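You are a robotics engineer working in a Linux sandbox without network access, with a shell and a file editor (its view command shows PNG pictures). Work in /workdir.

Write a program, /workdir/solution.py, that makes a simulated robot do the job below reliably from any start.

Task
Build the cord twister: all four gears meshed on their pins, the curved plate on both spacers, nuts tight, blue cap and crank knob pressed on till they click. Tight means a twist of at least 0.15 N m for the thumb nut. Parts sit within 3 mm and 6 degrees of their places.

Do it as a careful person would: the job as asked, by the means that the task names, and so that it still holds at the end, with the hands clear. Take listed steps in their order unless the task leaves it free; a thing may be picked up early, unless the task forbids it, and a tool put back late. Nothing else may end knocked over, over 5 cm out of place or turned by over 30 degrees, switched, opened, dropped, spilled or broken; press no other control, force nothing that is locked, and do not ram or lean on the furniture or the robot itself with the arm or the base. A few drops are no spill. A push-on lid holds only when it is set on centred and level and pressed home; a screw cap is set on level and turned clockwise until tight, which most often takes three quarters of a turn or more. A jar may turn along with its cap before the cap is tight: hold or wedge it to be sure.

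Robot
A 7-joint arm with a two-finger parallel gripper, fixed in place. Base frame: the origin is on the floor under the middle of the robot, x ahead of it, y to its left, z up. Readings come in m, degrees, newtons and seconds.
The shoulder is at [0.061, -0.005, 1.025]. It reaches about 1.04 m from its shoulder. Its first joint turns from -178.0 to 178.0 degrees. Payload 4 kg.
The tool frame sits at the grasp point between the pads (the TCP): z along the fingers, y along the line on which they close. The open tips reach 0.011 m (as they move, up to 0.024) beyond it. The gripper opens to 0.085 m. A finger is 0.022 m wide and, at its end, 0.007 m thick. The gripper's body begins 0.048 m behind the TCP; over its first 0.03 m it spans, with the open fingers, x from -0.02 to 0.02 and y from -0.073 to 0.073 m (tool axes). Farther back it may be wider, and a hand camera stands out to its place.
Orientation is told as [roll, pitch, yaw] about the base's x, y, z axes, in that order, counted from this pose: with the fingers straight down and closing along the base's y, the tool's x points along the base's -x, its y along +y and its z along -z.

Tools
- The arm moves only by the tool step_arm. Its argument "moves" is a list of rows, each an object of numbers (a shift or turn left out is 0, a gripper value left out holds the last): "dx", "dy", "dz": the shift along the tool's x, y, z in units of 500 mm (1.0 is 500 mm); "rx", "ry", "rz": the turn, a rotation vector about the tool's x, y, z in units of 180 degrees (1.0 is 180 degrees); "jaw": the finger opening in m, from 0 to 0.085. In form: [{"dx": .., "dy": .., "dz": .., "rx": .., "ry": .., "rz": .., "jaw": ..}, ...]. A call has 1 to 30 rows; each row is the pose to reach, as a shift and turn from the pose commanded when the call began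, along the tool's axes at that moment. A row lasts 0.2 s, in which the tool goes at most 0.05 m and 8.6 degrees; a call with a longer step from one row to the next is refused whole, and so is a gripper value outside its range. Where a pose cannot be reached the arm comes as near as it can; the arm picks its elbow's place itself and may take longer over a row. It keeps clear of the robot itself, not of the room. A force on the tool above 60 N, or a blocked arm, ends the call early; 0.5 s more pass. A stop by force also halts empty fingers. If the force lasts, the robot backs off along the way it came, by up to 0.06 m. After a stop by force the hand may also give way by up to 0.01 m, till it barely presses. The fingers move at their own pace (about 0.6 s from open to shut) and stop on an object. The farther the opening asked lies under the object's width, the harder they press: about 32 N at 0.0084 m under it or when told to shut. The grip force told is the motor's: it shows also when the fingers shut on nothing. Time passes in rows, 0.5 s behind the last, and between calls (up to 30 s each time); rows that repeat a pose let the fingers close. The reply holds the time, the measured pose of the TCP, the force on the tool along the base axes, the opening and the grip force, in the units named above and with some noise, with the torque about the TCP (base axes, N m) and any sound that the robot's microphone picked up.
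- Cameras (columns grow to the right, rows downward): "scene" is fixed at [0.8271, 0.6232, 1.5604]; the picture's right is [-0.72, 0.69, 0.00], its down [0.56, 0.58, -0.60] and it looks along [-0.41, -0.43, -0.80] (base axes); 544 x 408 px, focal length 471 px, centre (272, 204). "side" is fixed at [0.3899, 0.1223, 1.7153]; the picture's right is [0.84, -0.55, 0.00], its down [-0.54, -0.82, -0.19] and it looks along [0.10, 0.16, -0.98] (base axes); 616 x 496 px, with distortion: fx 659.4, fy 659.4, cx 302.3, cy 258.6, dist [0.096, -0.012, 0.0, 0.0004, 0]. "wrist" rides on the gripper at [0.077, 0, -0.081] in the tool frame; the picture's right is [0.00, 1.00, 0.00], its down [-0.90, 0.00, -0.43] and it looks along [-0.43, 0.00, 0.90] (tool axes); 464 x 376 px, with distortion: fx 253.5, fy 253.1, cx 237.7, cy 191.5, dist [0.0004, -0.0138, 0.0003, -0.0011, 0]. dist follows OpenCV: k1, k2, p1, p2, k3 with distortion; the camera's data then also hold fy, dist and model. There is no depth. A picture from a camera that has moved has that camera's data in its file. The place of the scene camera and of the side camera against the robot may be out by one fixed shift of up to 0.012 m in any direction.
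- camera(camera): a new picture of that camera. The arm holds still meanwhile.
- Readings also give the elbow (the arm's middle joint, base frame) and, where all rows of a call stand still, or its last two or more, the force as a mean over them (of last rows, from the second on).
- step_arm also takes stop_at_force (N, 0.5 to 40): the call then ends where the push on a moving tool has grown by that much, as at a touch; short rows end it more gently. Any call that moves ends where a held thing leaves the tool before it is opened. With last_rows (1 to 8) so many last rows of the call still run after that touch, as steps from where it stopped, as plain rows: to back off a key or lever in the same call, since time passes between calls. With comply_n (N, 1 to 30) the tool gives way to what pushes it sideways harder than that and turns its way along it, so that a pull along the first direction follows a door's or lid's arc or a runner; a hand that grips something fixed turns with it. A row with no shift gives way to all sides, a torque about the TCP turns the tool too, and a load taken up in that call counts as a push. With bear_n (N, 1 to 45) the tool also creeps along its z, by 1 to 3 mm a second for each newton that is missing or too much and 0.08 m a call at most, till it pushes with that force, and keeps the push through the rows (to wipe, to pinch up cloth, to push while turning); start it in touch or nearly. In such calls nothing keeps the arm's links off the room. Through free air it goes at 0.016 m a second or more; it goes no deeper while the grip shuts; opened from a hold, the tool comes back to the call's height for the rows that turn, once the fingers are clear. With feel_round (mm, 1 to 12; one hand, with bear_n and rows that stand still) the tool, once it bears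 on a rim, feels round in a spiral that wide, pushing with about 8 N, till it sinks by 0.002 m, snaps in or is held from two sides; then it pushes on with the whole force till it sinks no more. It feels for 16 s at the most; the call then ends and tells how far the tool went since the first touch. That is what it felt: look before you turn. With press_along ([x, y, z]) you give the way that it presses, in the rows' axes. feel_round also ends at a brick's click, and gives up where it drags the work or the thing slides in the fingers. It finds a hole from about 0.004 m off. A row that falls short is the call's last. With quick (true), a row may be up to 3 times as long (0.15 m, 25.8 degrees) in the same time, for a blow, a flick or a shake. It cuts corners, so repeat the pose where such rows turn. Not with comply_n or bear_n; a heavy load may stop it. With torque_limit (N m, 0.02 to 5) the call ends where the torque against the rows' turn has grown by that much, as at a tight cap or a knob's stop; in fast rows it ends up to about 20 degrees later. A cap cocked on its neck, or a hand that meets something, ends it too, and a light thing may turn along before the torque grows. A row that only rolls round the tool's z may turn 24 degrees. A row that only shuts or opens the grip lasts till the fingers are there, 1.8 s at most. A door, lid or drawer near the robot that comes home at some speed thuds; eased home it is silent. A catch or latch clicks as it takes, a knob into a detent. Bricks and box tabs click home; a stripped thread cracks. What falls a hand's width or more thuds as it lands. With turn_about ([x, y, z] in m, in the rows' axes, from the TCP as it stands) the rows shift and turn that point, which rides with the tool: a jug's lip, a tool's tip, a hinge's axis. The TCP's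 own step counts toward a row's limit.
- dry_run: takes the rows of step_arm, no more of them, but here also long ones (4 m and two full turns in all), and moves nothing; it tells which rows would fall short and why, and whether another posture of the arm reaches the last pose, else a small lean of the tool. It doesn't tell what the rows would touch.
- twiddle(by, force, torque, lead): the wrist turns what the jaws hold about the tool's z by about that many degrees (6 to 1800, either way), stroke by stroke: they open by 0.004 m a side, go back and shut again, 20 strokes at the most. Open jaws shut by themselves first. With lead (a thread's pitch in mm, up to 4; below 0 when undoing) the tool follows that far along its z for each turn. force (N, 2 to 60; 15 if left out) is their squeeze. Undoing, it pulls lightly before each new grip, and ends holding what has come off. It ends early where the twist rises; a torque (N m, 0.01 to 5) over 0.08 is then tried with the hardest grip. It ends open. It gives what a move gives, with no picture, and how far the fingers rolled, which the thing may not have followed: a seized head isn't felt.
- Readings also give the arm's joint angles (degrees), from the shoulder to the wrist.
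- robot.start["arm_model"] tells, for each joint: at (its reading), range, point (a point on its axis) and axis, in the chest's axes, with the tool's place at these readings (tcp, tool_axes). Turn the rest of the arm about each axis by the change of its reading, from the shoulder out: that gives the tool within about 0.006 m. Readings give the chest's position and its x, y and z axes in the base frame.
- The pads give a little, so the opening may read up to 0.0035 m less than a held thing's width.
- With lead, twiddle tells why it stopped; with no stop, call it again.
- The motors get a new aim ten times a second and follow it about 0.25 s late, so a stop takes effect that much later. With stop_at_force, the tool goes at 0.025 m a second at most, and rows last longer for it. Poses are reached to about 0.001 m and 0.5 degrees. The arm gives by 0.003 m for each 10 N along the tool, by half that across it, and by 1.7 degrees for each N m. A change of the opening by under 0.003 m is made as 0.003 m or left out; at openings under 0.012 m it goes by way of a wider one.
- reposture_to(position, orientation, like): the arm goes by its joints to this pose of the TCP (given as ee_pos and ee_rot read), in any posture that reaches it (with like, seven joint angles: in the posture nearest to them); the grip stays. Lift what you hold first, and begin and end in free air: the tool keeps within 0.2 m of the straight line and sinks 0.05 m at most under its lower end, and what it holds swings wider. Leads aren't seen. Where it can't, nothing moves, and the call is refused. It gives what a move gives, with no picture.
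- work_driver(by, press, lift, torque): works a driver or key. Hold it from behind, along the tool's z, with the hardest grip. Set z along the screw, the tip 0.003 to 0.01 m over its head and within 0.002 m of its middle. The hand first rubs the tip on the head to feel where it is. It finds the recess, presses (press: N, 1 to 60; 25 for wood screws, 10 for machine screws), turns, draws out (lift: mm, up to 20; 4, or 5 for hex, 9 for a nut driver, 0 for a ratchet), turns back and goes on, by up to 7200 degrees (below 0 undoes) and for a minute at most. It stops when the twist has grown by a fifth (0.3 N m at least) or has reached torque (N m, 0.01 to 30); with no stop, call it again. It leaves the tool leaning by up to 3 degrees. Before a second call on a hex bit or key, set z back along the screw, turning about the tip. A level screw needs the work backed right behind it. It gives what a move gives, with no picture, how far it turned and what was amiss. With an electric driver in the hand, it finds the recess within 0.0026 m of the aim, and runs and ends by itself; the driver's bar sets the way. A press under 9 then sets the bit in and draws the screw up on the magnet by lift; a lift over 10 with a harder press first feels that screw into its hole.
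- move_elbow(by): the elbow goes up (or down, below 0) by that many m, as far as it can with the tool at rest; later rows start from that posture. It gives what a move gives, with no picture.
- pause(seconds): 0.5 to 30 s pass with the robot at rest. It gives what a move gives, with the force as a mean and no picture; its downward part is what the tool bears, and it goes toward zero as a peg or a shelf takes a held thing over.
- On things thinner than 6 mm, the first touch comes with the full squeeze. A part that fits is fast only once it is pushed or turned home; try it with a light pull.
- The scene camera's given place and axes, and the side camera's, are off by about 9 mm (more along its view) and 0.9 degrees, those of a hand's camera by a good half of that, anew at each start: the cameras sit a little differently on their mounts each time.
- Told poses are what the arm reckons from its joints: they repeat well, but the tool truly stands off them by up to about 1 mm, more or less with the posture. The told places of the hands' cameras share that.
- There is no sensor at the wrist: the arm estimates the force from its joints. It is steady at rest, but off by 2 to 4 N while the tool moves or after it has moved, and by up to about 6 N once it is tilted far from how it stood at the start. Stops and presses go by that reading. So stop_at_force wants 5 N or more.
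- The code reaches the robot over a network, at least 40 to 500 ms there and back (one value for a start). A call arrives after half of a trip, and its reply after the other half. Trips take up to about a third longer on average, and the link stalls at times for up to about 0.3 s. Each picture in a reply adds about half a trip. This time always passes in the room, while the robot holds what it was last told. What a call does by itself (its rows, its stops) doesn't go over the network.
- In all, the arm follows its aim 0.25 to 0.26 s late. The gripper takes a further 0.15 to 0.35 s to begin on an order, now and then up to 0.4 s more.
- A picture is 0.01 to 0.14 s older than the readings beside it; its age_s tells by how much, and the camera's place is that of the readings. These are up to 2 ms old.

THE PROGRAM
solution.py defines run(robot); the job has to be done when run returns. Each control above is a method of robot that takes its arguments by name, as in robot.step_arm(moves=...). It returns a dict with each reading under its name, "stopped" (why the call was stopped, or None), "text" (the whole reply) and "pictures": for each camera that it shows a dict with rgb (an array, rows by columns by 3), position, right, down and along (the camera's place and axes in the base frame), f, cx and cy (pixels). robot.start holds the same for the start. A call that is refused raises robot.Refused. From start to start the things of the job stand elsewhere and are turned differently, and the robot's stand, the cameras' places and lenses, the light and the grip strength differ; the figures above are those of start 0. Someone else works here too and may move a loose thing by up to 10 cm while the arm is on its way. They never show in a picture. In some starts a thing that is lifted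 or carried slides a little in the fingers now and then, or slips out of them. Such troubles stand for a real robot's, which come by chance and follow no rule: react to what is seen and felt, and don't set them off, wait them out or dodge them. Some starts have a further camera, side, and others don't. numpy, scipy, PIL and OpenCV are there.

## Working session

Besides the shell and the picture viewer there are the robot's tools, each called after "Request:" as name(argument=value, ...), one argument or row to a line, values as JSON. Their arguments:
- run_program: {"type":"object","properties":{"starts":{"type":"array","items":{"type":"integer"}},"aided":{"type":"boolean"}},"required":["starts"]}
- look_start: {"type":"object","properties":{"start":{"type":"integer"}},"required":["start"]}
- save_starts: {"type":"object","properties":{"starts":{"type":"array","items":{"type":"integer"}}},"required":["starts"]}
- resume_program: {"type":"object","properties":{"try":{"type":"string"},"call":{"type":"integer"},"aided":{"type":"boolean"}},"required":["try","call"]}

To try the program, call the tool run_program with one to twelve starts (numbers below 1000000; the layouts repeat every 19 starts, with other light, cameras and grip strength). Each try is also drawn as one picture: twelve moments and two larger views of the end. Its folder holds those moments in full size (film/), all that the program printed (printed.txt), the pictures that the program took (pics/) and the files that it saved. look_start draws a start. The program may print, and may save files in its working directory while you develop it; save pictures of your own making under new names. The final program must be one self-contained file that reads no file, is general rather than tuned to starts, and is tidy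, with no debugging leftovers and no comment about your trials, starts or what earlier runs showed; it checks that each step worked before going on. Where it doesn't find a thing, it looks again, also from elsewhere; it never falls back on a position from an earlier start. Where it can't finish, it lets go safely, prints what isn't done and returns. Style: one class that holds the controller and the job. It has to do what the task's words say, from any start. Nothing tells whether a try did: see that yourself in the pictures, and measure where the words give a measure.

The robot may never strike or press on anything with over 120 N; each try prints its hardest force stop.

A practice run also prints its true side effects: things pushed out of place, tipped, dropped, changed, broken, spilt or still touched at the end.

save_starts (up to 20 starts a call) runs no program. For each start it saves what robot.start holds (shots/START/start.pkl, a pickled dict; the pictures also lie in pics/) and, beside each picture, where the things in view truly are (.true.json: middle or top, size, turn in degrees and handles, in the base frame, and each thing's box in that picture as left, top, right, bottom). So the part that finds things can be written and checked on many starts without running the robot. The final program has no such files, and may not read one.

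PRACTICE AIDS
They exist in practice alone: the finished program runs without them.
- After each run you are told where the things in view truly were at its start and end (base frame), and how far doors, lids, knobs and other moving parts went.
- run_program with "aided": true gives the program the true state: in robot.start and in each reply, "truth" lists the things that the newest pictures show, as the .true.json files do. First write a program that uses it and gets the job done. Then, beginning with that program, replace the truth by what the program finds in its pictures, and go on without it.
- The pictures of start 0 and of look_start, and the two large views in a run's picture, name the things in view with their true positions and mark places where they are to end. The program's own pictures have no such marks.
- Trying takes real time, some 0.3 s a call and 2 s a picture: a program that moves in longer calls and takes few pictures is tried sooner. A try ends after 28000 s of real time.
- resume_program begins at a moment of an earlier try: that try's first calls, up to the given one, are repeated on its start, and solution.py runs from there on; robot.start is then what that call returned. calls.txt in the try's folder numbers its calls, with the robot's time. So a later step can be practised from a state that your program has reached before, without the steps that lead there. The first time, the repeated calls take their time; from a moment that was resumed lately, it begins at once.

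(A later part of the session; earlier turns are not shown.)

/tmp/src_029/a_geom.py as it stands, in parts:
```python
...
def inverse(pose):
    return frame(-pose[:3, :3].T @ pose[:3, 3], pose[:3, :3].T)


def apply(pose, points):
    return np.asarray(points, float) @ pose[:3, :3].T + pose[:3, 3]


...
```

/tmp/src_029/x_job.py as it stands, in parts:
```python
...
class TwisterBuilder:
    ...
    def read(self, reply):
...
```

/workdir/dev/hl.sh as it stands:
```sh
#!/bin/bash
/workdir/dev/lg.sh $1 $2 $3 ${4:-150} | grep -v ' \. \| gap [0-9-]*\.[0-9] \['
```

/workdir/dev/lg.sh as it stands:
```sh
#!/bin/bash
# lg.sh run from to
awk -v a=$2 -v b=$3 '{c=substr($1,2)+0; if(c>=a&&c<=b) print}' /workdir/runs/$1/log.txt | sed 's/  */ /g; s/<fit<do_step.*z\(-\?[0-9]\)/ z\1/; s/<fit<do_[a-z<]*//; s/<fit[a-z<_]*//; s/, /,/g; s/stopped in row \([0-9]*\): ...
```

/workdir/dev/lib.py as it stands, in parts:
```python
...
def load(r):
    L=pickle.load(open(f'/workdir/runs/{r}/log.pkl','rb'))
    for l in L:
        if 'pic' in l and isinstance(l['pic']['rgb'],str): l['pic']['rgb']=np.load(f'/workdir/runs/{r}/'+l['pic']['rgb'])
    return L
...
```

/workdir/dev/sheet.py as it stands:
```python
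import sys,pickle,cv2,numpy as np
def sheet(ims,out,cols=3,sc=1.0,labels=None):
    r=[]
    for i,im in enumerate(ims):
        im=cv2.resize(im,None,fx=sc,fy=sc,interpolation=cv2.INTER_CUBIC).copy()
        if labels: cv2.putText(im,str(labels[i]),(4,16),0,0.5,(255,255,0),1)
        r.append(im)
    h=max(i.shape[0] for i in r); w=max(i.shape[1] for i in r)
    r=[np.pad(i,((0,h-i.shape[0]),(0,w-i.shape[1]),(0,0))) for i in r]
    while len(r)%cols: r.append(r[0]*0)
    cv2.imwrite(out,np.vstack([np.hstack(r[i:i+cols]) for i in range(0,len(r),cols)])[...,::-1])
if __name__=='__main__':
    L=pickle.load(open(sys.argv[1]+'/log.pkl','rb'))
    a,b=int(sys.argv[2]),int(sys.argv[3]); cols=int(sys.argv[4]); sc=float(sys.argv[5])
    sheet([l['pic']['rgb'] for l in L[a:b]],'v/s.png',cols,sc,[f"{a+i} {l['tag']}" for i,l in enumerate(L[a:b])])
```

```bash
cd /workdir; cat src/d_kit.py src/i_spots.py
```

```text
# ---------------------------------------------------------------- the kit

BOARD_SIZE = np.array([500, 210]) * MM
BOARD_HEIGHT = 9.2 * MM
BASE_SIZE = np.array([158.8, 122.9]) * MM
BASE_HEIGHT = 22 * MM
AXLE = np.array([0, -12.0])
GEAR_PINS = [AXLE + 51.8 * direction(a)[:2] for a in (45, 90, 135)]
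STUDS = [AXLE + 54.0 * direction(a)[:2] for a in (-3, 183)]
CRANK_HOLE = np.array([24.5, 0, 10])

BOARD_SLAB = [slab(box_outline(*BOARD_SIZE / MM), 0, BOARD_HEIGHT / MM, 0.5)]
BASE_SLAB = [slab(box_outline(*BASE_SIZE / MM), -22, 0, 1.1)]
AXLE_SOLIDS = [lathe([(9, 0), (9, 0.4)], [(9, 0.4)], AXLE),
               lathe([(4, 0.4), (4, 28), (3, 29), (3, 36), (2, 37)],
                     [(4, 28), (3, 36), (2, 37)], AXLE)]
PIN_SOLIDS = [[lathe([(6, 0), (6, 0.4)], [(6, 0.4)], at),
               lathe([(2.95, 0.4), (2.95, 14.8), (2, 15.8)], [(2.95, 14.8), (2, 15.8)], at)]
              for at in GEAR_PINS]
STUD_SOLIDS = [[lathe([(2.9, 0), (2.9, 29), (2, 30)],
                      [(2.9, 0), (2.9, 20), (2.9, 29), (2, 30)], at)]
               for at in STUDS]
BASE_SOLIDS = BASE_SLAB + AXLE_SOLIDS + sum(PIN_SOLIDS + STUD_SOLIDS, [])


def skin_of(solids):
    """Points about a millimetre apart on the surface of the solids."""
    span = np.arange(-80, 80.1) * MM
    low, high = min(solid.low for solid in solids), max(solid.high for solid in solids)
    levels = np.linspace(low + 0.1 * MM, high - 0.1 * MM, int((high - low) / MM))
    grid = np.stack(np.meshgrid(span, span, levels), -1)
    filled = inside(solids, grid)
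    return grid[filled & ~ndimage.binary_erosion(filled)], grid[ndimage.binary_erosion(filled)]


def kind(name, count, solids, colour, grip, width, rests, tilts, teeth=0, rough=None, hull=()):
    """A kind of part, standing on z = 0.

    colour is a mean and a spread of tints, grip the span of heights that the pads may hold,
    rests its tilts on level ground and tilts all that it may have.  rough is a plainer shape
    for the first search, and hull what else takes up room.
    """
    bulk = solids + list(hull)
    skin, body = skin_of(bulk)
    body = body[inside(solids, body)]
    return Record(name=name, count=count, solids=solids, rough=rough or solids, bulk=bulk,
                  colour=np.array(colour, np.float32), grip=np.array(grip) * MM, width=width * MM,
                  rests=rests, tilts=tilts, teeth=teeth, skin=skin, middle=UP * body.mean(0),
                  core=body[np.random.default_rng(0).choice(len(body), 60)],
                  top=max(solid.high for solid in bulk), radius=np.hypot(*skin[:, :2].T).max())


def plate_outline():
    arc = np.array([direction(a)[:2] for a in np.linspace(-14.6, 194.6, 22)])
    return np.r_[67.9 * arc, 37.7 * arc[::-1]]


def knurl_outline():
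    return np.array([(11.9 if i % 2 else 13.6) * direction(11.25 * i)[:2] for i in range(32)])


RED_GEAR = kind(
    "big red gear", 1,
    [prism(toothed(24, [(32.5, 3.0), (35.8, 2.2), (38.75, 0.9)]), 0, 10,
           [(*CRANK_HOLE[:2], 3.2)], gap=2.5),
     lathe([(11, 10), (11, 28)], [(11, 10), (11, 28), (4.2, 28)])],
    [(0.9, 0.05, -0.1), (0.35, 0.15, 0.8)], (11.5, 28), 22, [0], (0, 8, 14, 22, 32, 42, 52),
    teeth=24)
HOOK_LYING, HOOK_RIM, HOOK_RIM_WIDTH = 112, 4.6 * MM, 35 * MM
HOOK_GEAR = kind(
    "white hook gear", 3,
    [prism(toothed(10, [(11.5, 2.0), (15, 2.1), (17.8, 0.9)]), 0, 9.3, gap=2, ribbed=True),
     lathe([(6.95, 9.3), (6.95, 24.3), (4, 29)], [(3.1, 0), (6.95, 24.3), (4, 29)])],
    [(0.03, 0.08, 0.28), (0.12, 0.15, 0.45)], (10.8, 24), 14,
    [0, HOOK_LYING], (0, 20, 40, 70, 92, HOOK_LYING, 123, 137, 155), teeth=10,
    hull=[lathe([(1.5, 29), (1.5, 33), (6, 38), (6, 43), (3, 46)])])
SPACER = kind(
    "black spacer", 2,
    [lathe([(8.5, 0), (8.5, 14)], [(8.5, 0), (3.35, 0), (8.5, 14), (3.35, 14)])],
    [(0.02, 0, -0.8), (0.13, 0.15, 0.5)], (0, 14), 17, [0, 90], (0, 25, 45, 65, 90))
PLATE = kind(
    "curved plate", 1,
    [prism(plate_outline(), 0, 6, [(*(at - AXLE), 7.7) for at in GEAR_PINS]
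           + [(*(at - AXLE), 3.55) for at in STUDS], gap=2.5)],
    [(0.17, 0.22, 0.3), (0.12, 0.14, 0.4)], (0, 6), 30.2, [0], (0, 5, 11))
NUT_COLLAR = lathe([(7.5, 0), (7.5, 5)], [(7.5, 0), (3.35, 0)])
NUT = kind(
    "thumb nut", 2, [prism(knurl_outline(), 5, 14, [(0, 0, 3.35)], gap=2), NUT_COLLAR],
    [(0.25, 0.95, -0.6), (0.15, 0.35, 0.8)], (5, 14), 26.6,
    [0, 90, 180], (0, 18, 36, 54, 72, 90, 125, 160, 180), teeth=16,
    rough=[lathe([(12.9, 5), (12.9, 14)], [(12.9, 5), (12.9, 14), (3.35, 14)]), NUT_COLLAR])
CAP = kind(
    "blue hub cap", 1,
    [lathe([(9.5, 0), (9.5, 12.1), (6.5, 13.7), (3.3, 14.7), (0, 15)],
           [(9.5, 0), (3.2, 0), (9.5, 12.1)])],
    [(-0.45, -0.33, 0), (0.25, 0.2, 0.8)], (0, 12), 19,
    [0, 90], (0, 25, 50, 70, 90, 125, 160))
KNOB = kind(
    "crank knob", 1,
    [lathe([(2, 0), (2.9, 1), (2.9, 9)], [(2, 0)]),
     lathe([(5.1, 9), (4.2, 23.7), (8.4, 37.6), (8.55, 49.5), (8.1, 56), (4.2, 60.2)],
           [(5.1, 9), (4.2, 60.2)])],
    [(0.43, 0.4, -0.15), (0.15, 0.17, 0.7)], (37, 56), 17, [90], (58, 70, 80, 90, 100))
KNOB_NECK, KNOB_NECK_WIDTH = 16 * MM, 10.2 * MM
SPACER_FLIP = frame(SPACER.top * UP, turn([180, 0, 0]))
PINS = Record(skin=skin_of(BASE_SOLIDS[1:])[0])
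KINDS = [RED_GEAR, HOOK_GEAR, SPACER, PLATE, NUT, CAP, KNOB]


def seat(at, height, angle=0.0):
    """A place on the base, from millimetres."""
    return frame(np.r_[at[:2], height] * MM, turn([0, 0, angle]))


def seat_of(part_kind, slot, phase):
    """Where a part belongs on the base, when the red gear is turned by phase."""
    if part_kind is HOOK_GEAR:
        toward = heading(GEAR_PINS[slot] - AXLE)
        return seat(GEAR_PINS[slot], 0.4, toward + 162 + 2.4 * (toward - phase))
    if part_kind is KNOB:
        return seat(AXLE + CRANK_HOLE[0] * direction(phase)[:2], 1.4)
    if part_kind is RED_GEAR:
        return seat(AXLE, 0.4, phase)
    if part_kind is SPACER or part_kind is NUT:
        return seat(STUDS[slot], 0 if part_kind is SPACER else 20)
    return seat(AXLE, 14 if part_kind is PLATE else 29)


# ---------------------------------------------------------------- where parts may be

def footprint(part_kind, rotation):
    """Filters for the mean within a part's outline, and for that in a ring round it."""
    points = (part_kind.skin - part_kind.middle) @ rotation.T
    reach = int(np.abs(points[:, :2]).max() / CELL) + 9
    x, y = np.round(points[:, :2] / CELL).astype(int).T + reach
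    filled = np.zeros((2 * reach + 1,) * 2, np.uint8)
    filled[y, x] = 1
    inner = cv2.erode(filled, disc(1))
    ring = cv2.dilate(filled, disc(7)) - cv2.dilate(filled, disc(2))
    return np.float32(inner / inner.sum()), np.float32(ring / ring.sum())


def likely_spots(part_kind, alike, rise, doubt, count):
    """Where this kind of part may be: (score, point in the map, rotation).  The maps tell the
    colour's likeness, the rise over all that is known, and what to take off the score."""
    raised = 0.1 + 0.9 / (1 + np.exp((4 * MM - rise) / (1.5 * MM)))
    tallest = max(part_kind.top, 2 * part_kind.radius) if part_kind.width < 20 * MM else 32 * MM
    tallest += 30 * MM if part_kind.radius > 30 * MM else 0
    evidence = raised * (0.15 + 0.85 * np.nan_to_num(alike))
    evidence = np.float32(evidence * (rise < tallest + 8 * MM))
    if part_kind is KNOB:
        rotations = [turn([0, 0, yaw]) @ turn([0, 90, 0]) for yaw in range(0, 360, 15)]
    else:
        rotations = [turn([0, 0, yaw]) for yaw in range(0, 360, 4 if part_kind is PLATE else 360)]
    crowding = np.float32(0.7 * evidence + 0.3 * raised)
    scores = np.array([cv2.filter2D(evidence, -1, inner) - cv2.filter2D(crowding, -1, ring)
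                       for inner, ring in (footprint(part_kind, r) for r in rotations)])
    best, score = scores.argmax(0), scores.max(0) - doubt
    spots = []
    for _ in range(count):
        at = np.unravel_index(score.argmax(), score.shape)
        spots.append((score[at], MAP_GRID[at], rotations[best[at]]))
        apart = 40 * MM if part_kind is KNOB else 1.6 * part_kind.radius
        score[np.linalg.norm(MAP_GRID - MAP_GRID[at], axis=2) < apart] = -1
    return spots


def best_views(views, point, count=3):
    """The views that show a point clear of the fingers, and from nearest."""
    margin = np.array([direction(a) for a in range(0, 360, 90)]) * 15 * MM
    seeing = [view for view in views if in_sight(view, project(view, point + margin)).all()]
    return sorted(seeing, key=lambda view: np.linalg.norm(view.pose[:3, 3] - point))[:count]


def unrest(part_kind, pose, ground):
    """By how much a pose, given in the map's frame, sinks in, floats or would topple."""
    skin = apply(pose, part_kind.skin)
    under = np.array([ground[cells_of(skin + CELL * direction(a))] for a in range(0, 360, 90)])
    sunk, gaps = (under.min(0) - skin[:, 2]).max(), skin[:, 2] - under.max(0)
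    if part_kind is PLATE:
        return max(sunk - 1.5 * MM, gaps.min() - 10 * MM, 0)
    touching = skin[gaps < max(gaps.min(), 0) + 1.2 * MM, :2]
    feet = cv2.convexHull(np.float32(touching / MM))
    over = -cv2.pointPolygonTest(feet, tuple(apply(pose, part_kind.middle)[:2] / MM), True) * MM
    return max(sunk - 1.5 * MM, gaps.min() - 1.5 * MM, 0) + np.clip(over - MM, 0, 5 * MM)


def settled(part_kind, pose):
    """The pose turned into the nearest way of resting on level ground, if one is near."""
    axis = pose[:3, 2]
    tilt = min(part_kind.rests, key=lambda rest: abs(rest - tilt_of(pose)))
    if abs(tilt - tilt_of(pose)) > 18:
        return None
    wanted = turn(tilt * direction(heading(axis) + 90)) @ UP
    pivot = frame(apply(pose, part_kind.middle))
    return frame(pivot[:3, 3], swing(axis, wanted)) @ inverse(pivot) @ pose


def is_lying(part):
    return 90 in part.kind.rests and abs(tilt_of(part.pose) - 90) < 20


def is_toppled(part):
    return part.kind is HOOK_GEAR and tilt_of(part.pose) > 60


def misfit(part_kind, pose, heights):
    """How ill a pose, given in the map's frame, agrees with the measured heights.  A smooth
    round back is measured too low, nearer to the height of its outline."""
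    skin = apply(pose, part_kind.skin)
    rows, columns = cells_of(skin)
    measured = heights[rows.min():rows.max() + 1, columns.min():columns.max() + 1]
    top = np.zeros_like(measured)
    np.maximum.at(top, (rows - rows.min(), columns - columns.min()), np.float32(skin[:, 2]))
    inner = cv2.erode(np.uint8(top > 0), disc(1), borderValue=0) > 0
    slack = 4 * MM if is_lying(Record(kind=part_kind, pose=pose)) else 0
    errors = np.maximum(measured - top, top - slack - measured)[inner] / MM
    errors = np.clip(np.nan_to_num(errors, nan=4), 0, 8)
    return 0.04 * max(errors.mean() - 2.5, 0) if inner.any() else 0.0


def peg_tint(views, knob):
    """How far from grey the pictures are where this pose has the knob's steel peg."""
    peg = apply(knob, np.outer(np.linspace(2, 6.5, 6), UP) * MM)
    seen = [tints(sample(view.rgb, project(view, peg)[None])[0], view.white) for view in views]
    return np.median(np.abs(np.vstack(seen)[:, :2]).sum(1))


def leaning_plates(spot, yaw, site):
    """Poses of the plate, round a spot of the map, that lie on the plane of the heights there."""
    across = (PLATE.skin[::20] @ turn([0, 0, yaw]).T * [1, 1, 0]) @ site.table[:3, :3]
    heights = site.heights[cells_of(spot + across)]
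    terms, near = across + UP, np.isfinite(heights)
    for reach in (20, 10, 5, 3, 3):
        plane = np.linalg.lstsq(terms[near], heights[near], rcond=None)[0]
        near = np.abs(terms @ plane - heights) < reach * MM
    lean = swing(UP, site.table[:3, :3] @ np.r_[-plane[:2], 1])
    place = apply(site.table, [*spot[:2], plane[2] - PLATE.top])
    return [frame(place, lean) @ spin(yaw + a) for a in range(-8, 9, 2)]


def unlikelihood(part_kind, pose, site):
    """What to take off a pose's score for not agreeing with the heights or not resting."""
    on_map = inverse(site.table) @ pose
    return (misfit(part_kind, on_map, site.heights)
            + min(0.02 * unrest(part_kind, on_map, site.ground) / MM, 0.2))


def starting_poses(views, part_kind, spot, rotation, site, slack):
    """A few unlike poses round a spot of the map that are worth fitting: the best upright one,
    the best others, and one that is turned as expected."""
    reach = np.linalg.norm(MAP_GRID - spot * [1, 1, 0], axis=2) < part_kind.radius + slack
    low, high = site.ground[reach].min(), site.ground[reach].max()
    high += 8 * MM if part_kind is PLATE else 0
    place = apply(site.table, [*spot[:2], (low + high) / 2])
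    rotations, spread = attitudes(part_kind), (slack, slack, (high - low) / 2 + MM)
    if part_kind is PLATE:
        yaw = heading(rotation[:, 0])
        rotations = [r @ turn([0, 0, yaw + a]) for r in rotations for a in (-3, 0, 3)]
        expected = search_poses(views, PLATE, leaning_plates(spot, yaw, site),
                                (slack, slack, 2 * MM))
    else:
        expected = search_poses(views, part_kind, [resting(part_kind, place, rotation)], spread)
    poses = [resting(part_kind, place, r) for r in rotations]
    found = search_poses(views, part_kind, poses, spread)
    starts = [pose for _, pose in found if tilt_of(pose) < 1][:1]
    apart = min(17, np.degrees(4 * MM / part_kind.radius))
    for _, pose in sorted(found[:60], key=lambda f: unlikelihood(part_kind, f[1], site) / 2 - f[0]):
        if len(starts) < 6 and all(angle_between(pose[:3, 2], p[:3, 2]) > apart for p in starts):
            starts.append(pose)
    return starts + [pose for _, pose in expected[:1] if tilt_of(pose) > 1]


def fitted_from(views, part_kind, start, site):
    """The part fitted to the pictures from a pose, freely or as it would rest on level ground."""
    fits = [(*fit_part(views, part_kind, start, FREE), 0.0)]
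    level = settled(part_kind, start if tilt_of(start) < 1 else fits[0][0])
    if level is not None:
        fits.append((*fit_part(views, part_kind, level, LEVEL), 0.04))
    parts = []
    for pose, score, credit in fits:
        score += credit - unlikelihood(part_kind, pose, site)
        if part_kind is KNOB:
            score -= np.clip(0.7 * (peg_tint(views, pose) - 0.25), 0, 0.3)
        if part_kind is SPACER and tilt_of(pose) > 100:
            pose = pose @ SPACER_FLIP
        parts.append(Record(kind=part_kind, pose=pose, score=score))
    return max(parts, key=lambda part: part.score)


def identify(views, part_kind, spot, rotation, site, slack):
    """The part that may rest round a spot of the map, with its pose and how well that fits.
    The site has the map's frame (table), its ground and its measured heights."""
    return max((fitted_from(views, part_kind, start, site)
                for start in starting_poses(views, part_kind, spot, rotation, site, slack)),
               key=lambda part: part.score)


def polished(views, part, site):
    """A poor fit tried anew from poses that are turned a little, for teeth easily mislead."""
    middle = frame(part.kind.middle)
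    for axis in np.r_[np.eye(3), -np.eye(3), np.eye(3), -np.eye(3)]:
        if part.score < 0.65:
            start = part.pose @ middle @ frame(axes=turn(9 * axis)) @ inverse(middle)
            other = fitted_from(views, part.kind, start, site)
            part = other if other.score > part.score + 0.03 else part
    return part


def overlap(a, b):
    """Whether two parts would take up the same room."""
    return any(inside(q.kind.bulk, apply(inverse(q.pose) @ p.pose, p.kind.core)).mean() > 0.08
               for p, q in ((a, b), (b, a)))
```

```bash
cd /workdir; dev/hl.sh 029_start347 405 1130 170 | head -220
```

```text
c405 t750 REFIT True [66. 66. 75. 73. 75. 66.] [-0.1 -0.1 0.4] yaw -0.1 phase -0.1
c405 t750 SEEN p122 black spacer 0.79 [-0.4 -0.3 -0. ] err [ 0.7 -0.4 1. ] tilt 0/0
c405 t750 ==== STEP curved plate 0 real 1208
c414 t765 LOCATE p124 curved plate 0.93 merit 1.67 err [ 0.4 -0.4 0.2] tilt 0/0 yaw -0.2
c414 t765 PLAN 1.36 0/3 > 0/71 gap 11.00 fit t0 w30
c420 t777 PICK p126 0.93 moved [-0.4 0. -0.2] err [ 0.1 -0.3 0. ] tilt 0/0 yaw -0.0 w 32.1 miss [-0.1 0.3 -0. ] [-0.1 -0.1 -0. ]
c421 t778 TESTDROP curved plate 9 12
c422 t782 #### RECOVER 1
c449 t809 REFIT True [67. 64. 69. 56. 55. 50.] [ 0.2 0. -0.4] yaw -0.0 phase 1.1
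c449 t809 STOCK cap:65/91@169,496 knob:61/85@96,652 nut:62/74@599,395 nut:57/49@411,251 late:37/59@318,496 knob:32/37@434,820 knob:50/17@276,479 nut:26/37@542,376 nut:28/
c458 t839 REFIT True [60. 62. 59. 64. 70. 73.] [ 0. -0.3 0.6] yaw 0.1 phase -0.0
c458 t839 SEEN p142 curved plate 0.15 [-0.2 0.5 0.2] err [-12.7 26.5 -8.7] tilt 1/29 yaw 6.2
c467 t854 LOCATE p144 curved plate 0.52 merit 0.97 err [0.9 0. 0.5] tilt 29/29 yaw 0.3
c467 t854 PLAN 3.28 21/23 > -9/29 gap 11.00 fit t0 w30
c473 t869 PICK p146 0.82 moved [-0.5 0. -0.1] err [0.4 0.1 0.4] tilt 29/29 yaw 0.3 w 32.3 miss [-0.6 0.1 0.4] [ 0.5 0.4 -0.3]
c476 t872 REFIT True [82. 32.] [-0.2 0.4 -0.4] yaw 0.2 phase -0.9
c478 t874 HOLD p148 0.27 slid 0.40 SLID far 3.80 [ 2.4 0.6 -1.4] [ 1.5 -0.3 -0. ] err [ -1.2 3. -11.9] tilt 1/24 yaw -1.5
c478 t874 REFIT False [34. 4.] [0. 0. 0.] yaw 0.0 phase 0.0
c478 t874 REFIT False [33. 3.] [0. 0. 0.] yaw 0.0 phase 0.0
c478 t874 #### RECOVER 2
c483 t882 HOLD p149 0.21 slid 0.16 far 0.71 [ 0. -0.2 0.3] [-0.3 0.5 0.1] err [ 2.7 6.4 -10.4] tilt 29/46 yaw -11.8
c515 t921 REFIT True [68. 58. 66. 47. 65. 46.] [-0.1 -0.2 -0.5] yaw -0.4 phase -1.6
c515 t921 STOCK cap:73/90@169,496 knob:72/80@96,652 nut:61/75@411,269 nut:57/77@599,395 late:63/70@319,490 nut:33/37@169,700
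c524 t959 REFIT True [58. 63. 54. 54. 58. 65.] [-0. -0.5 0.6] yaw 0.1 phase -0.0
c524 t959 SEEN p165 curved plate 0.23 [-0.5 0.2 0.6] err [-15.4 29.5 -9.5] tilt 1/22 yaw -1.4
c533 t972 LOCATE p167 curved plate 0.69 merit 1.35 err [0.8 0.5 0.4] tilt 23/22 yaw -0.3
c533 t972 PLAN 3.51 12/30 > -9/29 gap 11.00 fit t0 w30
c539 t984 PICK p169 0.94 moved [-0.2 -0.1 -0.1] err [0.6 0.4 0.2] tilt 23/22 yaw -0.3 w 32.1 miss [ 0.2 -0.7 -0.3] [ 0.2 0.3 -0.1]
c542 t988 REFIT True [76. 25.] [ 0.2 0.4 -0.7] yaw 0.2 phase 6.4
c544 t990 HOLD p171 0.23 slid 0.30 SLID far 8.82 [ 3.2 1. -3. ] [ 1.5 -6.3 1.9] err [-1.4 -1.3 -1.4] tilt 6/3 yaw 5.0
c544 t990 REFIT True [75. 62.] [-0.3 -0.9 -0.1] yaw -0.2 phase -6.8
c560 t1051 #### RECOVER 3
c564 t1055 HOLD p172 0.35 slid 0.66 SLID far 7.54 [ 2.3 -0.1 -0.5] [1.3 2.2 4.2] err [ 0.1 0.1 -0. ] tilt 25/25 yaw 0.0
c599 t1097 REFIT True [67. 62. 61. 42. 45. 38.] [-0.1 0.7 -0.3] yaw -0.1 phase -3.1
c599 t1097 STOCK cap:68/90@169,496 knob:63/84@96,652 nut:67/78@598,395 nut:63/74@410,269 late:54/74@319,490 knob:42/37@347,435 nut:33/46@169,700 nut:25/37@83,669
c607 t1134 REFIT True [60. 60. 59. 50. 62. 64.] [ 0.1 -0.1 1.4] yaw 0.1 phase -0.1
c607 t1134 SEEN p190 curved plate 0.24 [-0.2 0.1 1.6] err [-16.3 29.4 -7.8] tilt 1/22 yaw -0.2
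c616 t1146 LOCATE p192 curved plate 0.68 merit 1.29 err [-0.2 0.3 0.5] tilt 23/22 yaw 0.4
c616 t1146 PLAN 2.71 22/30 > 0/29 gap 11.00 fit t0 w30
c622 t1158 PICK p194 0.92 moved [ 0. 0. -0.3] err [-0.2 0.3 0.2] tilt 23/22 yaw 0.4 w 32.3 miss [ 0.3 0.3 -0.6] [-0. 0. -0.1]
c625 t1162 REFIT True [68. 67.] [ 0.1 0.1 -0.4] yaw -0.2 phase -0.2
c627 t1164 HOLD p196 0.24 slid 0.38 SLID far 8.16 [ 5.6 0.8 -1.6] [2.3 0.6 1.2] err [-1.2 1.1 -0.4] tilt 2/3 yaw 4.6
c627 t1164 REFIT True [73. 66.] [ 0. -0.2 -0.3] yaw -0.1 phase 0.4
c644 t1232 #### RECOVER 4
c648 t1236 HOLD p197 0.39 slid 0.41 SLID far 10.47 [-1. 0.5 -5. ] [ 3.9 -6.2 3.4] err [ 0.3 0.3 -2.7] tilt 17/20 yaw 0.1
c679 t1270 REFIT True [67. 65. 65. 42. 42. 38.] [-0. 0.4 -0.1] yaw 0.1 phase 4.8
c679 t1270 STOCK cap:67/92@168,496 knob:67/81@96,652 nut:67/76@598,395 late:56/74@318,490 nut:59/50@407,257 nut:38/45@169,700 knob:49/20@342,433 nut:33/29@540,380 cap:26/
c688 t1312 REFIT True [54. 61. 59. 45. 56. 62.] [ 0.1 -0.4 1. ] yaw -0.1 phase 0.1
c688 t1312 SEEN p213 curved plate 0.25 [-0.1 0.4 1. ] err [-16. 28.5 -5.4] tilt 1/19 yaw 1.9
c697 t1326 LOCATE p215 curved plate 0.68 merit 1.31 err [ 0.2 -0. 0.4] tilt 19/19 yaw 0.1
c697 t1326 PLAN 4.72 -24/-65 > -9/-67 gap 11.00 fit t0 w30
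c703 t1339 PICK p217 0.93 moved [ 0.1 0.2 -0.2] err [0.3 0.2 0.2] tilt 19/19 yaw 0.0 w 30.8 miss [-0.5 -0.1 -0.7] [ 0.2 -0.1 -0. ]
c706 t1342 REFIT True [67. 68.] [-0.6 0.6 -0.5] yaw -0.4 phase 1.3
c708 t1344 HOLD p219 0.32 slid 0.35 SLID far 6.98 [ 4.7 -0.3 1.9] [ 1.7 2.6 -2. ] err [ 0.7 -0.4 0.1] tilt 4/4 yaw -2.2
c708 t1344 REFIT True [68. 61.] [ 0.4 -0.7 -0.6] yaw 0.6 phase -1.4
c724 t1406 #### RECOVER 5
c728 t1410 HOLD p220 0.21 slid 0.34 SLID far 19.16 [ 1. -0.6 -0.5] [ 0.5 15.9 -1.8] err [-0.2 0.5 0.4] tilt 22/21 yaw -0.5
c759 t1447 REFIT True [67. 56. 65. 44. 59. 45.] [ 1.1 -0.5 0.3] yaw 0.3 phase 0.1
c759 t1447 STOCK cap:75/88@169,496 knob:70/81@96,652 nut:62/77@599,395 late:51/64@314,486 nut:60/44@407,260 nut:46/37@169,699 knob:42/17@347,472 knob:52/06@351,739 cap:26
c768 t1489 REFIT True [61. 67. 59. 54. 61. 62.] [-0.1 -0.5 0.8] yaw -0.0 phase 0.1
c768 t1489 SEEN p236 curved plate 0.25 [-0.2 0.5 3.5] err [-13.3 32.3 0.9] tilt 0/20 yaw 7.1
c777 t1502 LOCATE p238 curved plate 0.66 merit 1.16 err [-0. 0.2 0.3] tilt 20/20 yaw -0.2
c777 t1502 PLAN 5.17 -19/-132 > 0/-100 gap 11.00 stage t0 w30
c783 t1516 PICK p240 0.83 moved [ 0.2 0.3 -0.2] err [0.3 0.3 0.1] tilt 20/20 yaw -0.6 w 32.1 miss [ 0. -0.9 -0.3] [-0.1 -0. -0.2]
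c787 t1521 HOLD p241 0.57 slid 0.69 SLID far 5.90 [-2.3 -0.9 0.5] [-0.4 1. 3. ] err [0.6 0.1 0.5] tilt 1/1 yaw -0.3
c799 t1538 LOCATE p243 curved plate 0.91 merit 2.00 err [-0.1 -0.4 0.3] tilt 5/5 yaw -0.3
c799 t1538 PLAN 2.19 -4/100 > 0/71 gap 11.00 fit t0 w30
c806 t1552 PICK p245 0.89 moved [ 0.1 -0.1 -0.3] err [-0.2 -0.4 0. ] tilt 5/5 yaw 0.0 w 32.1 miss [-0.4 -0.4 0.5] [-0.1 0.1 0.2]
c809 t1556 REFIT True [74. 66.] [-0.7 0.4 -0.2] yaw 0.3 phase -0.1
c811 t1559 HOLD p247 0.22 slid 0.30 SLID far 11.60 [ 3.4 1. -2.1] [ 1. -6.4 4. ] err [0.9 0. 2.2] tilt 6/1 yaw 3.6
c811 t1559 REFIT True [79. 68.] [ 0.7 -0.1 -0.3] yaw -0.1 phase -0.0
c829 t1601 REFIT True [71. 75. 68. 76. 76. 76.] [-0.1 -0.2 0.4] yaw -0.2 phase 0.2
c829 t1601 SEEN p250 curved plate 0.84 [-0.8 -0. -0.3] err [-0. 0.7 0.8] tilt 4/4 yaw -0.6
c829 t1601 ==== STEP thumb nut 0 real 2654
c838 t1616 LOCATE p252 thumb nut 0.84 merit 1.40 err [0.2 0.2 0.6] tilt 0/0
c838 t1616 PLAN 0.86 0/-110 > 0/-21 gap 11.00 fit t0 w27
c846 t1632 PICK p254 0.73 moved [ 0.2 0.1 -0. ] err [0.4 0.3 0.6] tilt 0/0 w 26.7 miss [ 0.2 -0.3 0. ] [-0.1 0. -0.1]
c847 t1633 TESTDROP thumb nut 6 15
c848 t1638 #### RECOVER 1
c875 t1668 REFIT True [68. 68. 66. 72. 70. 69.] [-0.1 0.4 -0.2] yaw 0.2 phase -0.2
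c875 t1668 STOCK nut:84/91@460,435 cap:60/89@169,496 knob:63/81@96,653 nut:55/51@407,264 knob:54/21@353,436 nut:26/42@169,700 knob:30/37@435,821 knob:34/29@225,559 nut:25
c882 t1692 REFIT True [69. 66. 63. 79. 64. 61.] [ 0.2 -0.1 -0.4] yaw -0.1 phase 0.0
c882 t1692 SEEN p270 thumb nut 0.11 [ 2.5 0.6 -1.2] err [-118.8 38.1 41.1] tilt 10/0
c888 t1700 LOCATE p272 thumb nut 0.89 merit 1.76 err [ 0.1 -0.3 0.5] tilt 0/0
c888 t1700 PLAN 0.86 0/-102 > 0/-5 gap 11.00 fit t0 w27
c895 t1715 PICK p274 0.79 moved [ 0.1 0.2 -0. ] err [ 0.2 -0.1 0.5] tilt 0/0 w 26.7 miss [0.4 0.1 0.4] [ 0. -0. -0.1]
c898 t1720 REFIT True [64. 73.] [-0.1 -0.2 0.1] yaw -0.5 phase 0.6
c900 t1722 HOLD p276 0.72 slid 0.68 far 0.38 [-0. -0.1 0.1] [-0.4 0.6 0. ] err [0.2 0.1 0.1] tilt 1/1
c900 t1722 REFIT True [57. 73.] [-0.2 -0.2 0.1] yaw -0.2 phase 0.3
c911 t1736 REFIT True [69. 65. 69. 74. 73. 67.] [ 0.4 -0.1 -0.6] yaw 0.3 phase -0.8
c911 t1736 SEEN p279 thumb nut 0.91 [0.1 0.2 6.1] err [ 0.7 -0.6 0.1] tilt 1/0
c911 t1736 ==== STEP thumb nut 1 real 2783
c917 t1745 LOCATE p281 thumb nut 0.81 merit 1.06 err [ 0.4 -0.3 0.9] tilt 52/51
c917 t1745 PLAN 1.46 -32/-114 > 19/94 gap 11.00 fit t0 w27
c925 t1760 PICK p283 0.77 moved [-0. -0.7 -0.1] err [ 0.3 -1. 0.8] tilt 52/51 w 25.2 miss [-0.2 0.1 0.2] [ 0. -0. 0.2]
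c926 t1762 TESTDROP thumb nut 15 24
c927 t1768 #### RECOVER 1
c954 t1796 REFIT True [70. 72. 67. 73. 68. 71.] [-0.1 -0.1 0.3] yaw 0.0 phase 0.1
c954 t1796 STOCK nut:73/92@334,412 knob:68/85@96,653 cap:63/89@169,497 nut:27/44@169,700 knob:35/32@224,559 knob:50/14@264,484
c963 t1824 REFIT True [71. 75. 73. 69. 77. 76.] [ 0.2 -0.4 0.7] yaw -0.0 phase 0.1
c963 t1824 SEEN p299 thumb nut 0.09 [-0.5 -2.2 5.3] err [-77.2 74.6 0.4] tilt 5/0
c972 t1838 LOCATE p301 thumb nut 0.94 merit 1.67 err [0. 0.4 0.8] tilt 0/0
c972 t1838 PLAN 0.86 0/48 > 0/-47 gap 11.00 fit t0 w27
c979 t1852 PICK p303 0.79 moved [-0.2 0.5 -0.1] err [-0.2 0.8 0.8] tilt 0/0 w 26.7 miss [0.1 0.3 0. ] [0.3 0. 0.3]
c982 t1856 REFIT True [67. 72.] [-0.2 -0.1 -0.5] yaw 0.1 phase -0.1
c984 t1858 HOLD p305 0.68 slid 0.64 far 0.78 [-0.5 -0.1 0. ] [-0.6 1.6 0. ] err [0.2 0.6 0.4] tilt 2/1
c984 t1858 REFIT True [71. 68.] [-0.1 0. -0.2] yaw 0.0 phase -0.0
c1000 t1889 REFIT True [77. 78. 72. 78. 78. 78.] [ 0.4 -0.3 0.6] yaw 0.1 phase 0.1
c1000 t1889 SEEN p308 thumb nut 0.91 [-0.2 0.1 5.3] err [0.1 0.3 0.3] tilt 2/0
c1000 t1889 ==== STEP blue hub cap 0 real 2903
c1009 t1902 LOCATE p310 blue hub cap 0.92 merit 1.53 err [0.7 0.3 1. ] tilt 90/90
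c1009 t1902 PLAN 3.58 59/-52 > -29/35 gap 11.00 fit t0 w19
c1010 t1906 REFUSED it found no way there; nothing moved
c1010 t1906 REFUSED it found no way there; nothing moved
c1010 t1906 REFUSED it found no way there; nothing moved
c1011 t1910 REFUSED it found no way there; nothing moved
c1011 t1910 REFUSED it found no way there; nothing moved
c1011 t1910 REFUSED it found no way there; nothing moved
c1012 t1913 REFUSED it found no way there; nothing moved
c1013 t1918 REFUSED it found no way there; nothing moved
c1022 t1934 PICK p312 0.97 moved [ 0.3 -0.6 0. ] err [ 0.9 -0.3 1. ] tilt 90/90 w 18.8 miss [ 0.2 -0.5 0.2] [-0.2 0.1 -0.1]
c1023 t1936 REFUSED it found no way there; nothing moved
c1023 t1936 REFUSED it found no way there; nothing moved
c1023 t1936 REFUSED it found no way there; nothing moved
c1024 t1941 REFUSED it found no way there; nothing moved
c1024 t1941 REFUSED it found no way there; nothing moved
c1024 t1941 REFUSED it found no way there; nothing moved
c1025 t1945 REFUSED it found no way there; nothing moved
c1029 t1955 REFIT True [67. 69.] [ 0. 0.4 -0.5] yaw 0.2 phase -0.1
c1031 t1958 HOLD p314 0.71 slid 0.66 far 0.58 [0.4 0.1 0.2] [-0.4 0.6 0.4] err [ 0.1 -0. 0.3] tilt 1/0
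c1031 t1958 REFIT True [58. 70.] [-0.3 -0.1 0.1] yaw 0.3 phase -0.3
c1042 t1974 REFUSED it found no way there; nothing moved
c1043 t1979 REFUSED it found no way there; nothing moved
c1044 t1982 REFUSED it found no way there; nothing moved
c1045 t1984 REFUSED it found no way there; nothing moved
c1054 t1998 REFIT True [81. 76. 74. 72. 77. 79.] [-0.1 -1. -0.3] yaw -0.6 phase 0.4
c1054 t1998 SEEN p317 blue hub cap 0.96 [-0. 0.3 0.3] err [-0.5 -0.3 0.2] tilt 0/0
c1054 t1998 ==== STEP crank knob 0 real 2981
c1063 t2015 LOCATE p319 crank knob 0.81 merit 1.54 err [0.8 0.8 1. ] tilt 97/97
c1063 t2015 PLAN 2.32 44/-92 > -53/83 gap 11.00 fit t0 w17
c1071 t2034 PICK p321 0.89 moved [-0.9 0.9 -0. ] err [-0.1 1.3 1. ] tilt 97/97 w 16.8 miss [0.1 0.3 0.2] [-0.1 0.2 -0.2]
c1075 t2041 REFIT True [86. 73.] [-0.4 0.8 0.4] yaw 0.4 phase -0.3
c1077 t2043 HOLD p323 0.66 slid 0.62 far 1.47 [ 0.2 -0. 0.3] [-0.1 -1.8 0.3] err [-0.5 0. 0.6] tilt 2/1
c1077 t2043 REFIT True [77. 69.] [-0. 0.1 -0.2] yaw 0.2 phase 0.1
c1097 t2072 REFIT True [73. 69. 75. 78. 75. 81.] [ 0.6 0.5 -0.3] yaw -0.6 phase -0.8
c1097 t2072 SEEN p326 crank knob 0.70 [0.4 0.3 0.2] err [0.6 0.1 0.1] tilt 1/0
c1098 t2074 END real 3059 rss 372
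```

```bash
cd /workdir; sed -n 60,120p dev/lib.py; cat > dev/p4.py <<'EOF'
exec(open('/workdir/dev/lib.py').read())
L=pickle.load(open('/workdir/runs/%s/log.pkl'%sys.argv[1],'rb'))
last={}
for i,l in enumerate(L):
    if l['base'] is None: continue
    out=[]
    for t in l['truth'] or []:
        if 'centre' in t and sys.argv[2] in t['name']:
            out.append('%s/%s'%(np.round(apply(inverse(l['base']),t['centre'])*1e3).astype(int),t.get('tilt')))
    if l['tag']!='sweep' and i>=int(sys.argv[3]): print(i,l['call'],l['tag'],l['step'],*sorted(out))
EOF
python3 dev/p4.py 029_start347 hook 120 | head -70
```

```text
def felt_white(v,F):
    g=np.stack(np.meshgrid(np.arange(-.23,.23,.005),np.arange(-.09,.09,.005),[.009]),-1).reshape(-1,3)
    uv=project(v,apply(F,g)); uv=uv[in_sight(v,uv)]
    if len(uv)<50: return None
    c=sample(v.rgb,uv[None])[0]; lg=np.log(c+8); k=np.abs(lg[:,0]-lg[:,2])<0.3
    return np.median(c[k],0) if k.sum()>30 else None
SURVEYS=sorted([p.split('/')[-1] for p in glob.glob('/workdir/runs/00[89]_start*')],key=lambda r:int(r.split('start')[1])%19)
def survey(n,mount=MOUNT):
    L=load(SURVEYS[n]); V=[make_view(l['pic']) for l in L[:-1]]
    off=np.median([(v.told@inverse(MOUNT))[:3,3]-l['tcp'][:3,3] for v,l in zip(V,L)],0)
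    T={}
    for v,l in zip(V,L):
        v.hand=shifted(v.told@inverse(MOUNT),-off); v.pose=v.hand@mount; v.tag=l['tag']; v.opening=l['w']
        v.cover=np.where(finger_mask(v,mount,v.opening,3),0,9).astype(np.float32); v.white=np.float32([170,170,172])
        for t in l['truth']:
            if 'centre' in t and not any(k[0]==t['name'] and np.linalg.norm(np.array(k[1])-t['centre'])<.004 for k in T): T[(t['name'],tuple(t['centre']))]=t
    return V,list(T.values()),L[1]['board']
SH=np.array([.06,0,1.025])
def mapped(n):
    c=np.load(f'/workdir/dev/cal_{n}.npz'); V,T,B=survey(n,c['mount']); m=np.load(f'/workdir/dev/map_{n}.npz')
    return Record(V=V,S=[v for v in V if v.tag=='survey'],T=[t for t in T if kind_of(t['name'])],base=c['base'],mount=c['mount'],H=m['H'],cnt=m['cnt'],table=m['table'],board=m['board'],all=T)
KN={k.name:k for k in KINDS}
def views_of(run):
    L=load(run); V=[]; f=sorted(glob.glob(f'/workdir/runs/{run}/state_*.pkl')); tab=pickle.load(open(f[0],'rb'))['table'] if f else np.eye(4)
    for l in L:
        v=make_view(l['pic']); v.hand=l['hand']; m=l['mount'] if l['mount'] is not MOUNT and not np.allclose(l['mount'],MOUNT) else L[-1]['mount']; v.pose=v.hand@m; v.white=L[-1]['white'] if l['step']=='survey' else l['white']; v.opening=l['w']; v.l=l
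        if v.white.ndim==2: v.white=v.white[cells_of(apply(inverse(tab)@v.pose,.2*UP))[1]]
        v.cover=np.float32(np.where(finger_mask(v,m,v.opening,2),0,9)); V.append(v)
    return V
def state_of(run,k):
    st=pickle.load(open(f'/workdir/runs/{run}/state_{k}.pkl','rb'))
    for key in('loose','fitted'): st[key]=[Record(**{**p,'kind':KN[p['kind']]}) for p in st[key]]
    return Record(**st)
def crop(v,point,r=45,sc=4,items=()):
    c=project(v,np.array(point)); box=np.round([c[0]-r,c[1]-r,c[0]+r,c[1]+r]).astype(int); box[:2]=np.maximum(box[:2],0)
    if items: return overlay(v,[(S,inverse(v.pose)@P) for S,P in items],sc=sc,box=box)
    return cv2.resize(v.rgb[box[1]:box[3],box[0]:box[2]].clip(0,255).astype(np.uint8),None,fx=sc,fy=sc,interpolation=cv2.INTER_CUBIC)
120 401 close_views acer1 [ 0 40 23]/0 [-37  25  23]/0 [35 24 23]/0
121 403 close_views acer1 [ 0 40 23]/0 [-37  25  23]/0 [35 24 23]/0
122 405 close_views acer1 [ 0 40 23]/0 [-37  25  23]/0 [35 24 23]/0
123 410 close_views late0 [ 0 40 23]/0 [-37  25  23]/0 [35 24 23]/0
124 412 close_views late0 [ 0 40 23]/0 [-37  25  23]/0 [35 24 23]/0
125 414 close_views late0 [ 0 40 23]/0 [-37  25  23]/0 [35 24 23]/0
126 416 last_look_at late0 [ 0 40 23]/0 [-37  25  23]/0 [35 24 23]/0
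140 454 close_views late0 [-1 41 23]/4 [-38  25  23]/0 [35 24 23]/3
141 456 close_views late0 [-1 41 23]/4 [-38  25  23]/0 [35 24 23]/3
142 458 close_views late0 [-1 41 23]/4 [-38  25  23]/0 [35 24 23]/3
143 463 close_views late0 [-1 41 23]/4 [-38  25  23]/0 [35 25 23]/3
144 465 close_views late0 [-1 41 23]/4 [-38  25  23]/0 [35 25 23]/3
145 467 close_views late0 [-1 41 23]/4 [-38  25  23]/0 [35 25 23]/3
146 469 last_look_at late0 [-1 41 23]/4 [-38  25  23]/0 [35 25 23]/3
147 476 start_on late0 [ 7 36 78]/8 [-1 39 23]/0 [-38  25  23]/0
148 478 start_on late0 [ 6 38 66]/18 [-2 40 24]/6 [-37  25  23]/0
149 483 set_down late0 [-1 40 23]/0 [-37  25  23]/0 [28 47 27]/39
163 520 close_views late0 [-1 40 24]/2 [-37  25  24]/0 [25 46 28]/40
164 522 close_views late0 [-1 40 24]/2 [-37  25  24]/0 [25 46 28]/40
165 524 close_views late0 [-1 40 24]/2 [-37  25  24]/0 [25 46 28]/40
166 529 close_views late0 [-1 40 23]/2 [-37  25  23]/0 [25 46 27]/40
167 531 close_views late0 [-1 40 23]/2 [-37  25  23]/0 [25 46 27]/40
168 533 close_views late0 [-1 40 23]/2 [-37  25  23]/0 [25 46 27]/40
169 535 last_look_at late0 [-1 40 23]/2 [-37  25  23]/0 [25 46 27]/40
170 542 start_on late0 [-1 40 23]/0 [-37  25  23]/0 [25 46 27]/40
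171 544 start_on late0 [-1 39 24]/0 [-38  25  24]/0 [25 46 28]/40
172 564 set_down late0 [-1 40 24]/0 [-37  25  24]/0 [26 48 28]/34
188 603 close_views late0 [-1 40 24]/2 [-37  24  24]/0 [24 44 28]/27
189 605 close_views late0 [-1 40 24]/2 [-37  24  24]/0 [24 44 28]/27
190 607 close_views late0 [-1 40 24]/2 [-37  24  24]/0 [24 44 28]/27
191 612 close_views late0 [-1 40 23]/2 [-37  24  23]/0 [24 44 27]/27
192 614 close_views late0 [-1 40 23]/2 [-37  24  23]/0 [24 44 27]/27
193 616 close_views late0 [-1 40 23]/2 [-37  24  23]/0 [24 44 27]/27
194 618 last_look_at late0 [-1 40 23]/2 [-37  24  23]/0 [24 44 27]/27
195 625 start_on late0 [ 0 40 23]/0 [-37  24  23]/0 [24 44 27]/26
196 627 start_on late0 [-1 39 23]/0 [-37  24  23]/0 [23 44 27]/26
197 648 set_down late0 [-37  25  23]/0 [11 53  6]/123 [37 56 22]/0
211 684 close_views late0 [-36  24  24]/0 [12 53  6]/123 [37 56 22]/0
212 686 close_views late0 [-36  24  24]/0 [12 53  6]/123 [37 56 22]/0
213 688 close_views late0 [-36  24  24]/0 [12 53  6]/123 [37 56 22]/0
214 693 close_views late0 [-37  25  23]/0 [12 54  5]/123 [37 56 21]/0
215 695 close_views late0 [-37  25  23]/0 [12 54  5]/123 [37 56 21]/0
216 697 close_views late0 [-37  25  23]/0 [12 54  5]/123 [37 56 21]/0
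217 699 last_look_at late0 [-37  25  23]/0 [12 54  5]/123 [37 56 21]/0
218 706 start_on late0 [-37  25  23]/0 [10 54  5]/123 [37 56 21]/0
219 708 start_on late0 [-36  24  23]/0 [11 53  6]/123 [37 56 22]/0
220 728 set_down late0 [-36  23  24]/0 [13 56  6]/124 [38 57 22]/0
234 764 close_views late0 [-37  24  23]/0 [10 57  6]/124 [37 57 22]/0
235 766 close_views late0 [-37  24  23]/0 [10 57  6]/124 [37 57 22]/0
236 768 close_views late0 [-37  24  23]/0 [10 57  6]/124 [37 57 22]/0
237 773 close_views late0 [-37  25  23]/0 [10 58  5]/124 [37 58 21]/0
238 775 close_views late0 [-37  25  23]/0 [10 58  5]/124 [37 58 21]/0
239 777 close_views late0 [-37  25  23]/0 [10 58  5]/124 [37 58 21]/0
240 779 last_look_at late0 [-37  25  23]/0 [10 58  5]/124 [37 58 21]/0
241 787 set_down late0 [ 45 115 -19]/127 [-37  25  23]/0 [17 74 -5]/148
242 795 close_views late0 [ 45 115 -19]/127 [-37  25  23]/0 [17 74 -5]/148
243 797 close_views late0 [ 45 115 -19]/127 [-37  25  23]/0 [17 74 -5]/148
244 799 close_views late0 [ 45 115 -19]/127 [-37  25  23]/0 [17 74 -5]/148
245 802 last_look_at late0 [ 45 115 -19]/127 [-37  25  23]/0 [17 74 -5]/148
246 809 start_on late0 [ 45 115 -19]/127 [-37  25  23]/0 [17 74 -5]/148
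247 811 start_on late0 [ 46 114 -19]/127 [-36  24  23]/0 [18 73 -4]/148
248 825 close_views late0 [ 45 114 -18]/127 [-37  26  23]/4 [19 77 -4]/149
249 827 close_views late0 [ 45 114 -18]/127 [-37  26  23]/4 [19 77 -4]/149
250 829 close_views late0 [ 45 114 -18]/127 [-37  26  23]/4 [19 77 -4]/149
251 834 close_views  nut0 [ 45 115 -19]/127 [-37  26  23]/4 [19 77 -5]/149
252 836 close_views  nut0 [ 45 115 -19]/127 [-37  26  23]/4 [19 77 -5]/149
253 838 close_views  nut0 [ 45 115 -19]/127 [-37  26  23]/4 [19 77 -5]/149
254 842 last_look_at  nut0 [ 45 115 -19]/127 [-37  26  23]/4 [19 77 -5]/149
268 878 close_views  nut0 [ 45 114 -19]/127 [-37  26  23]/4 [19 77 -5]/149
269 880 close_views  nut0 [ 45 114 -19]/127 [-37  26  23]/4 [19 77 -5]/149
```

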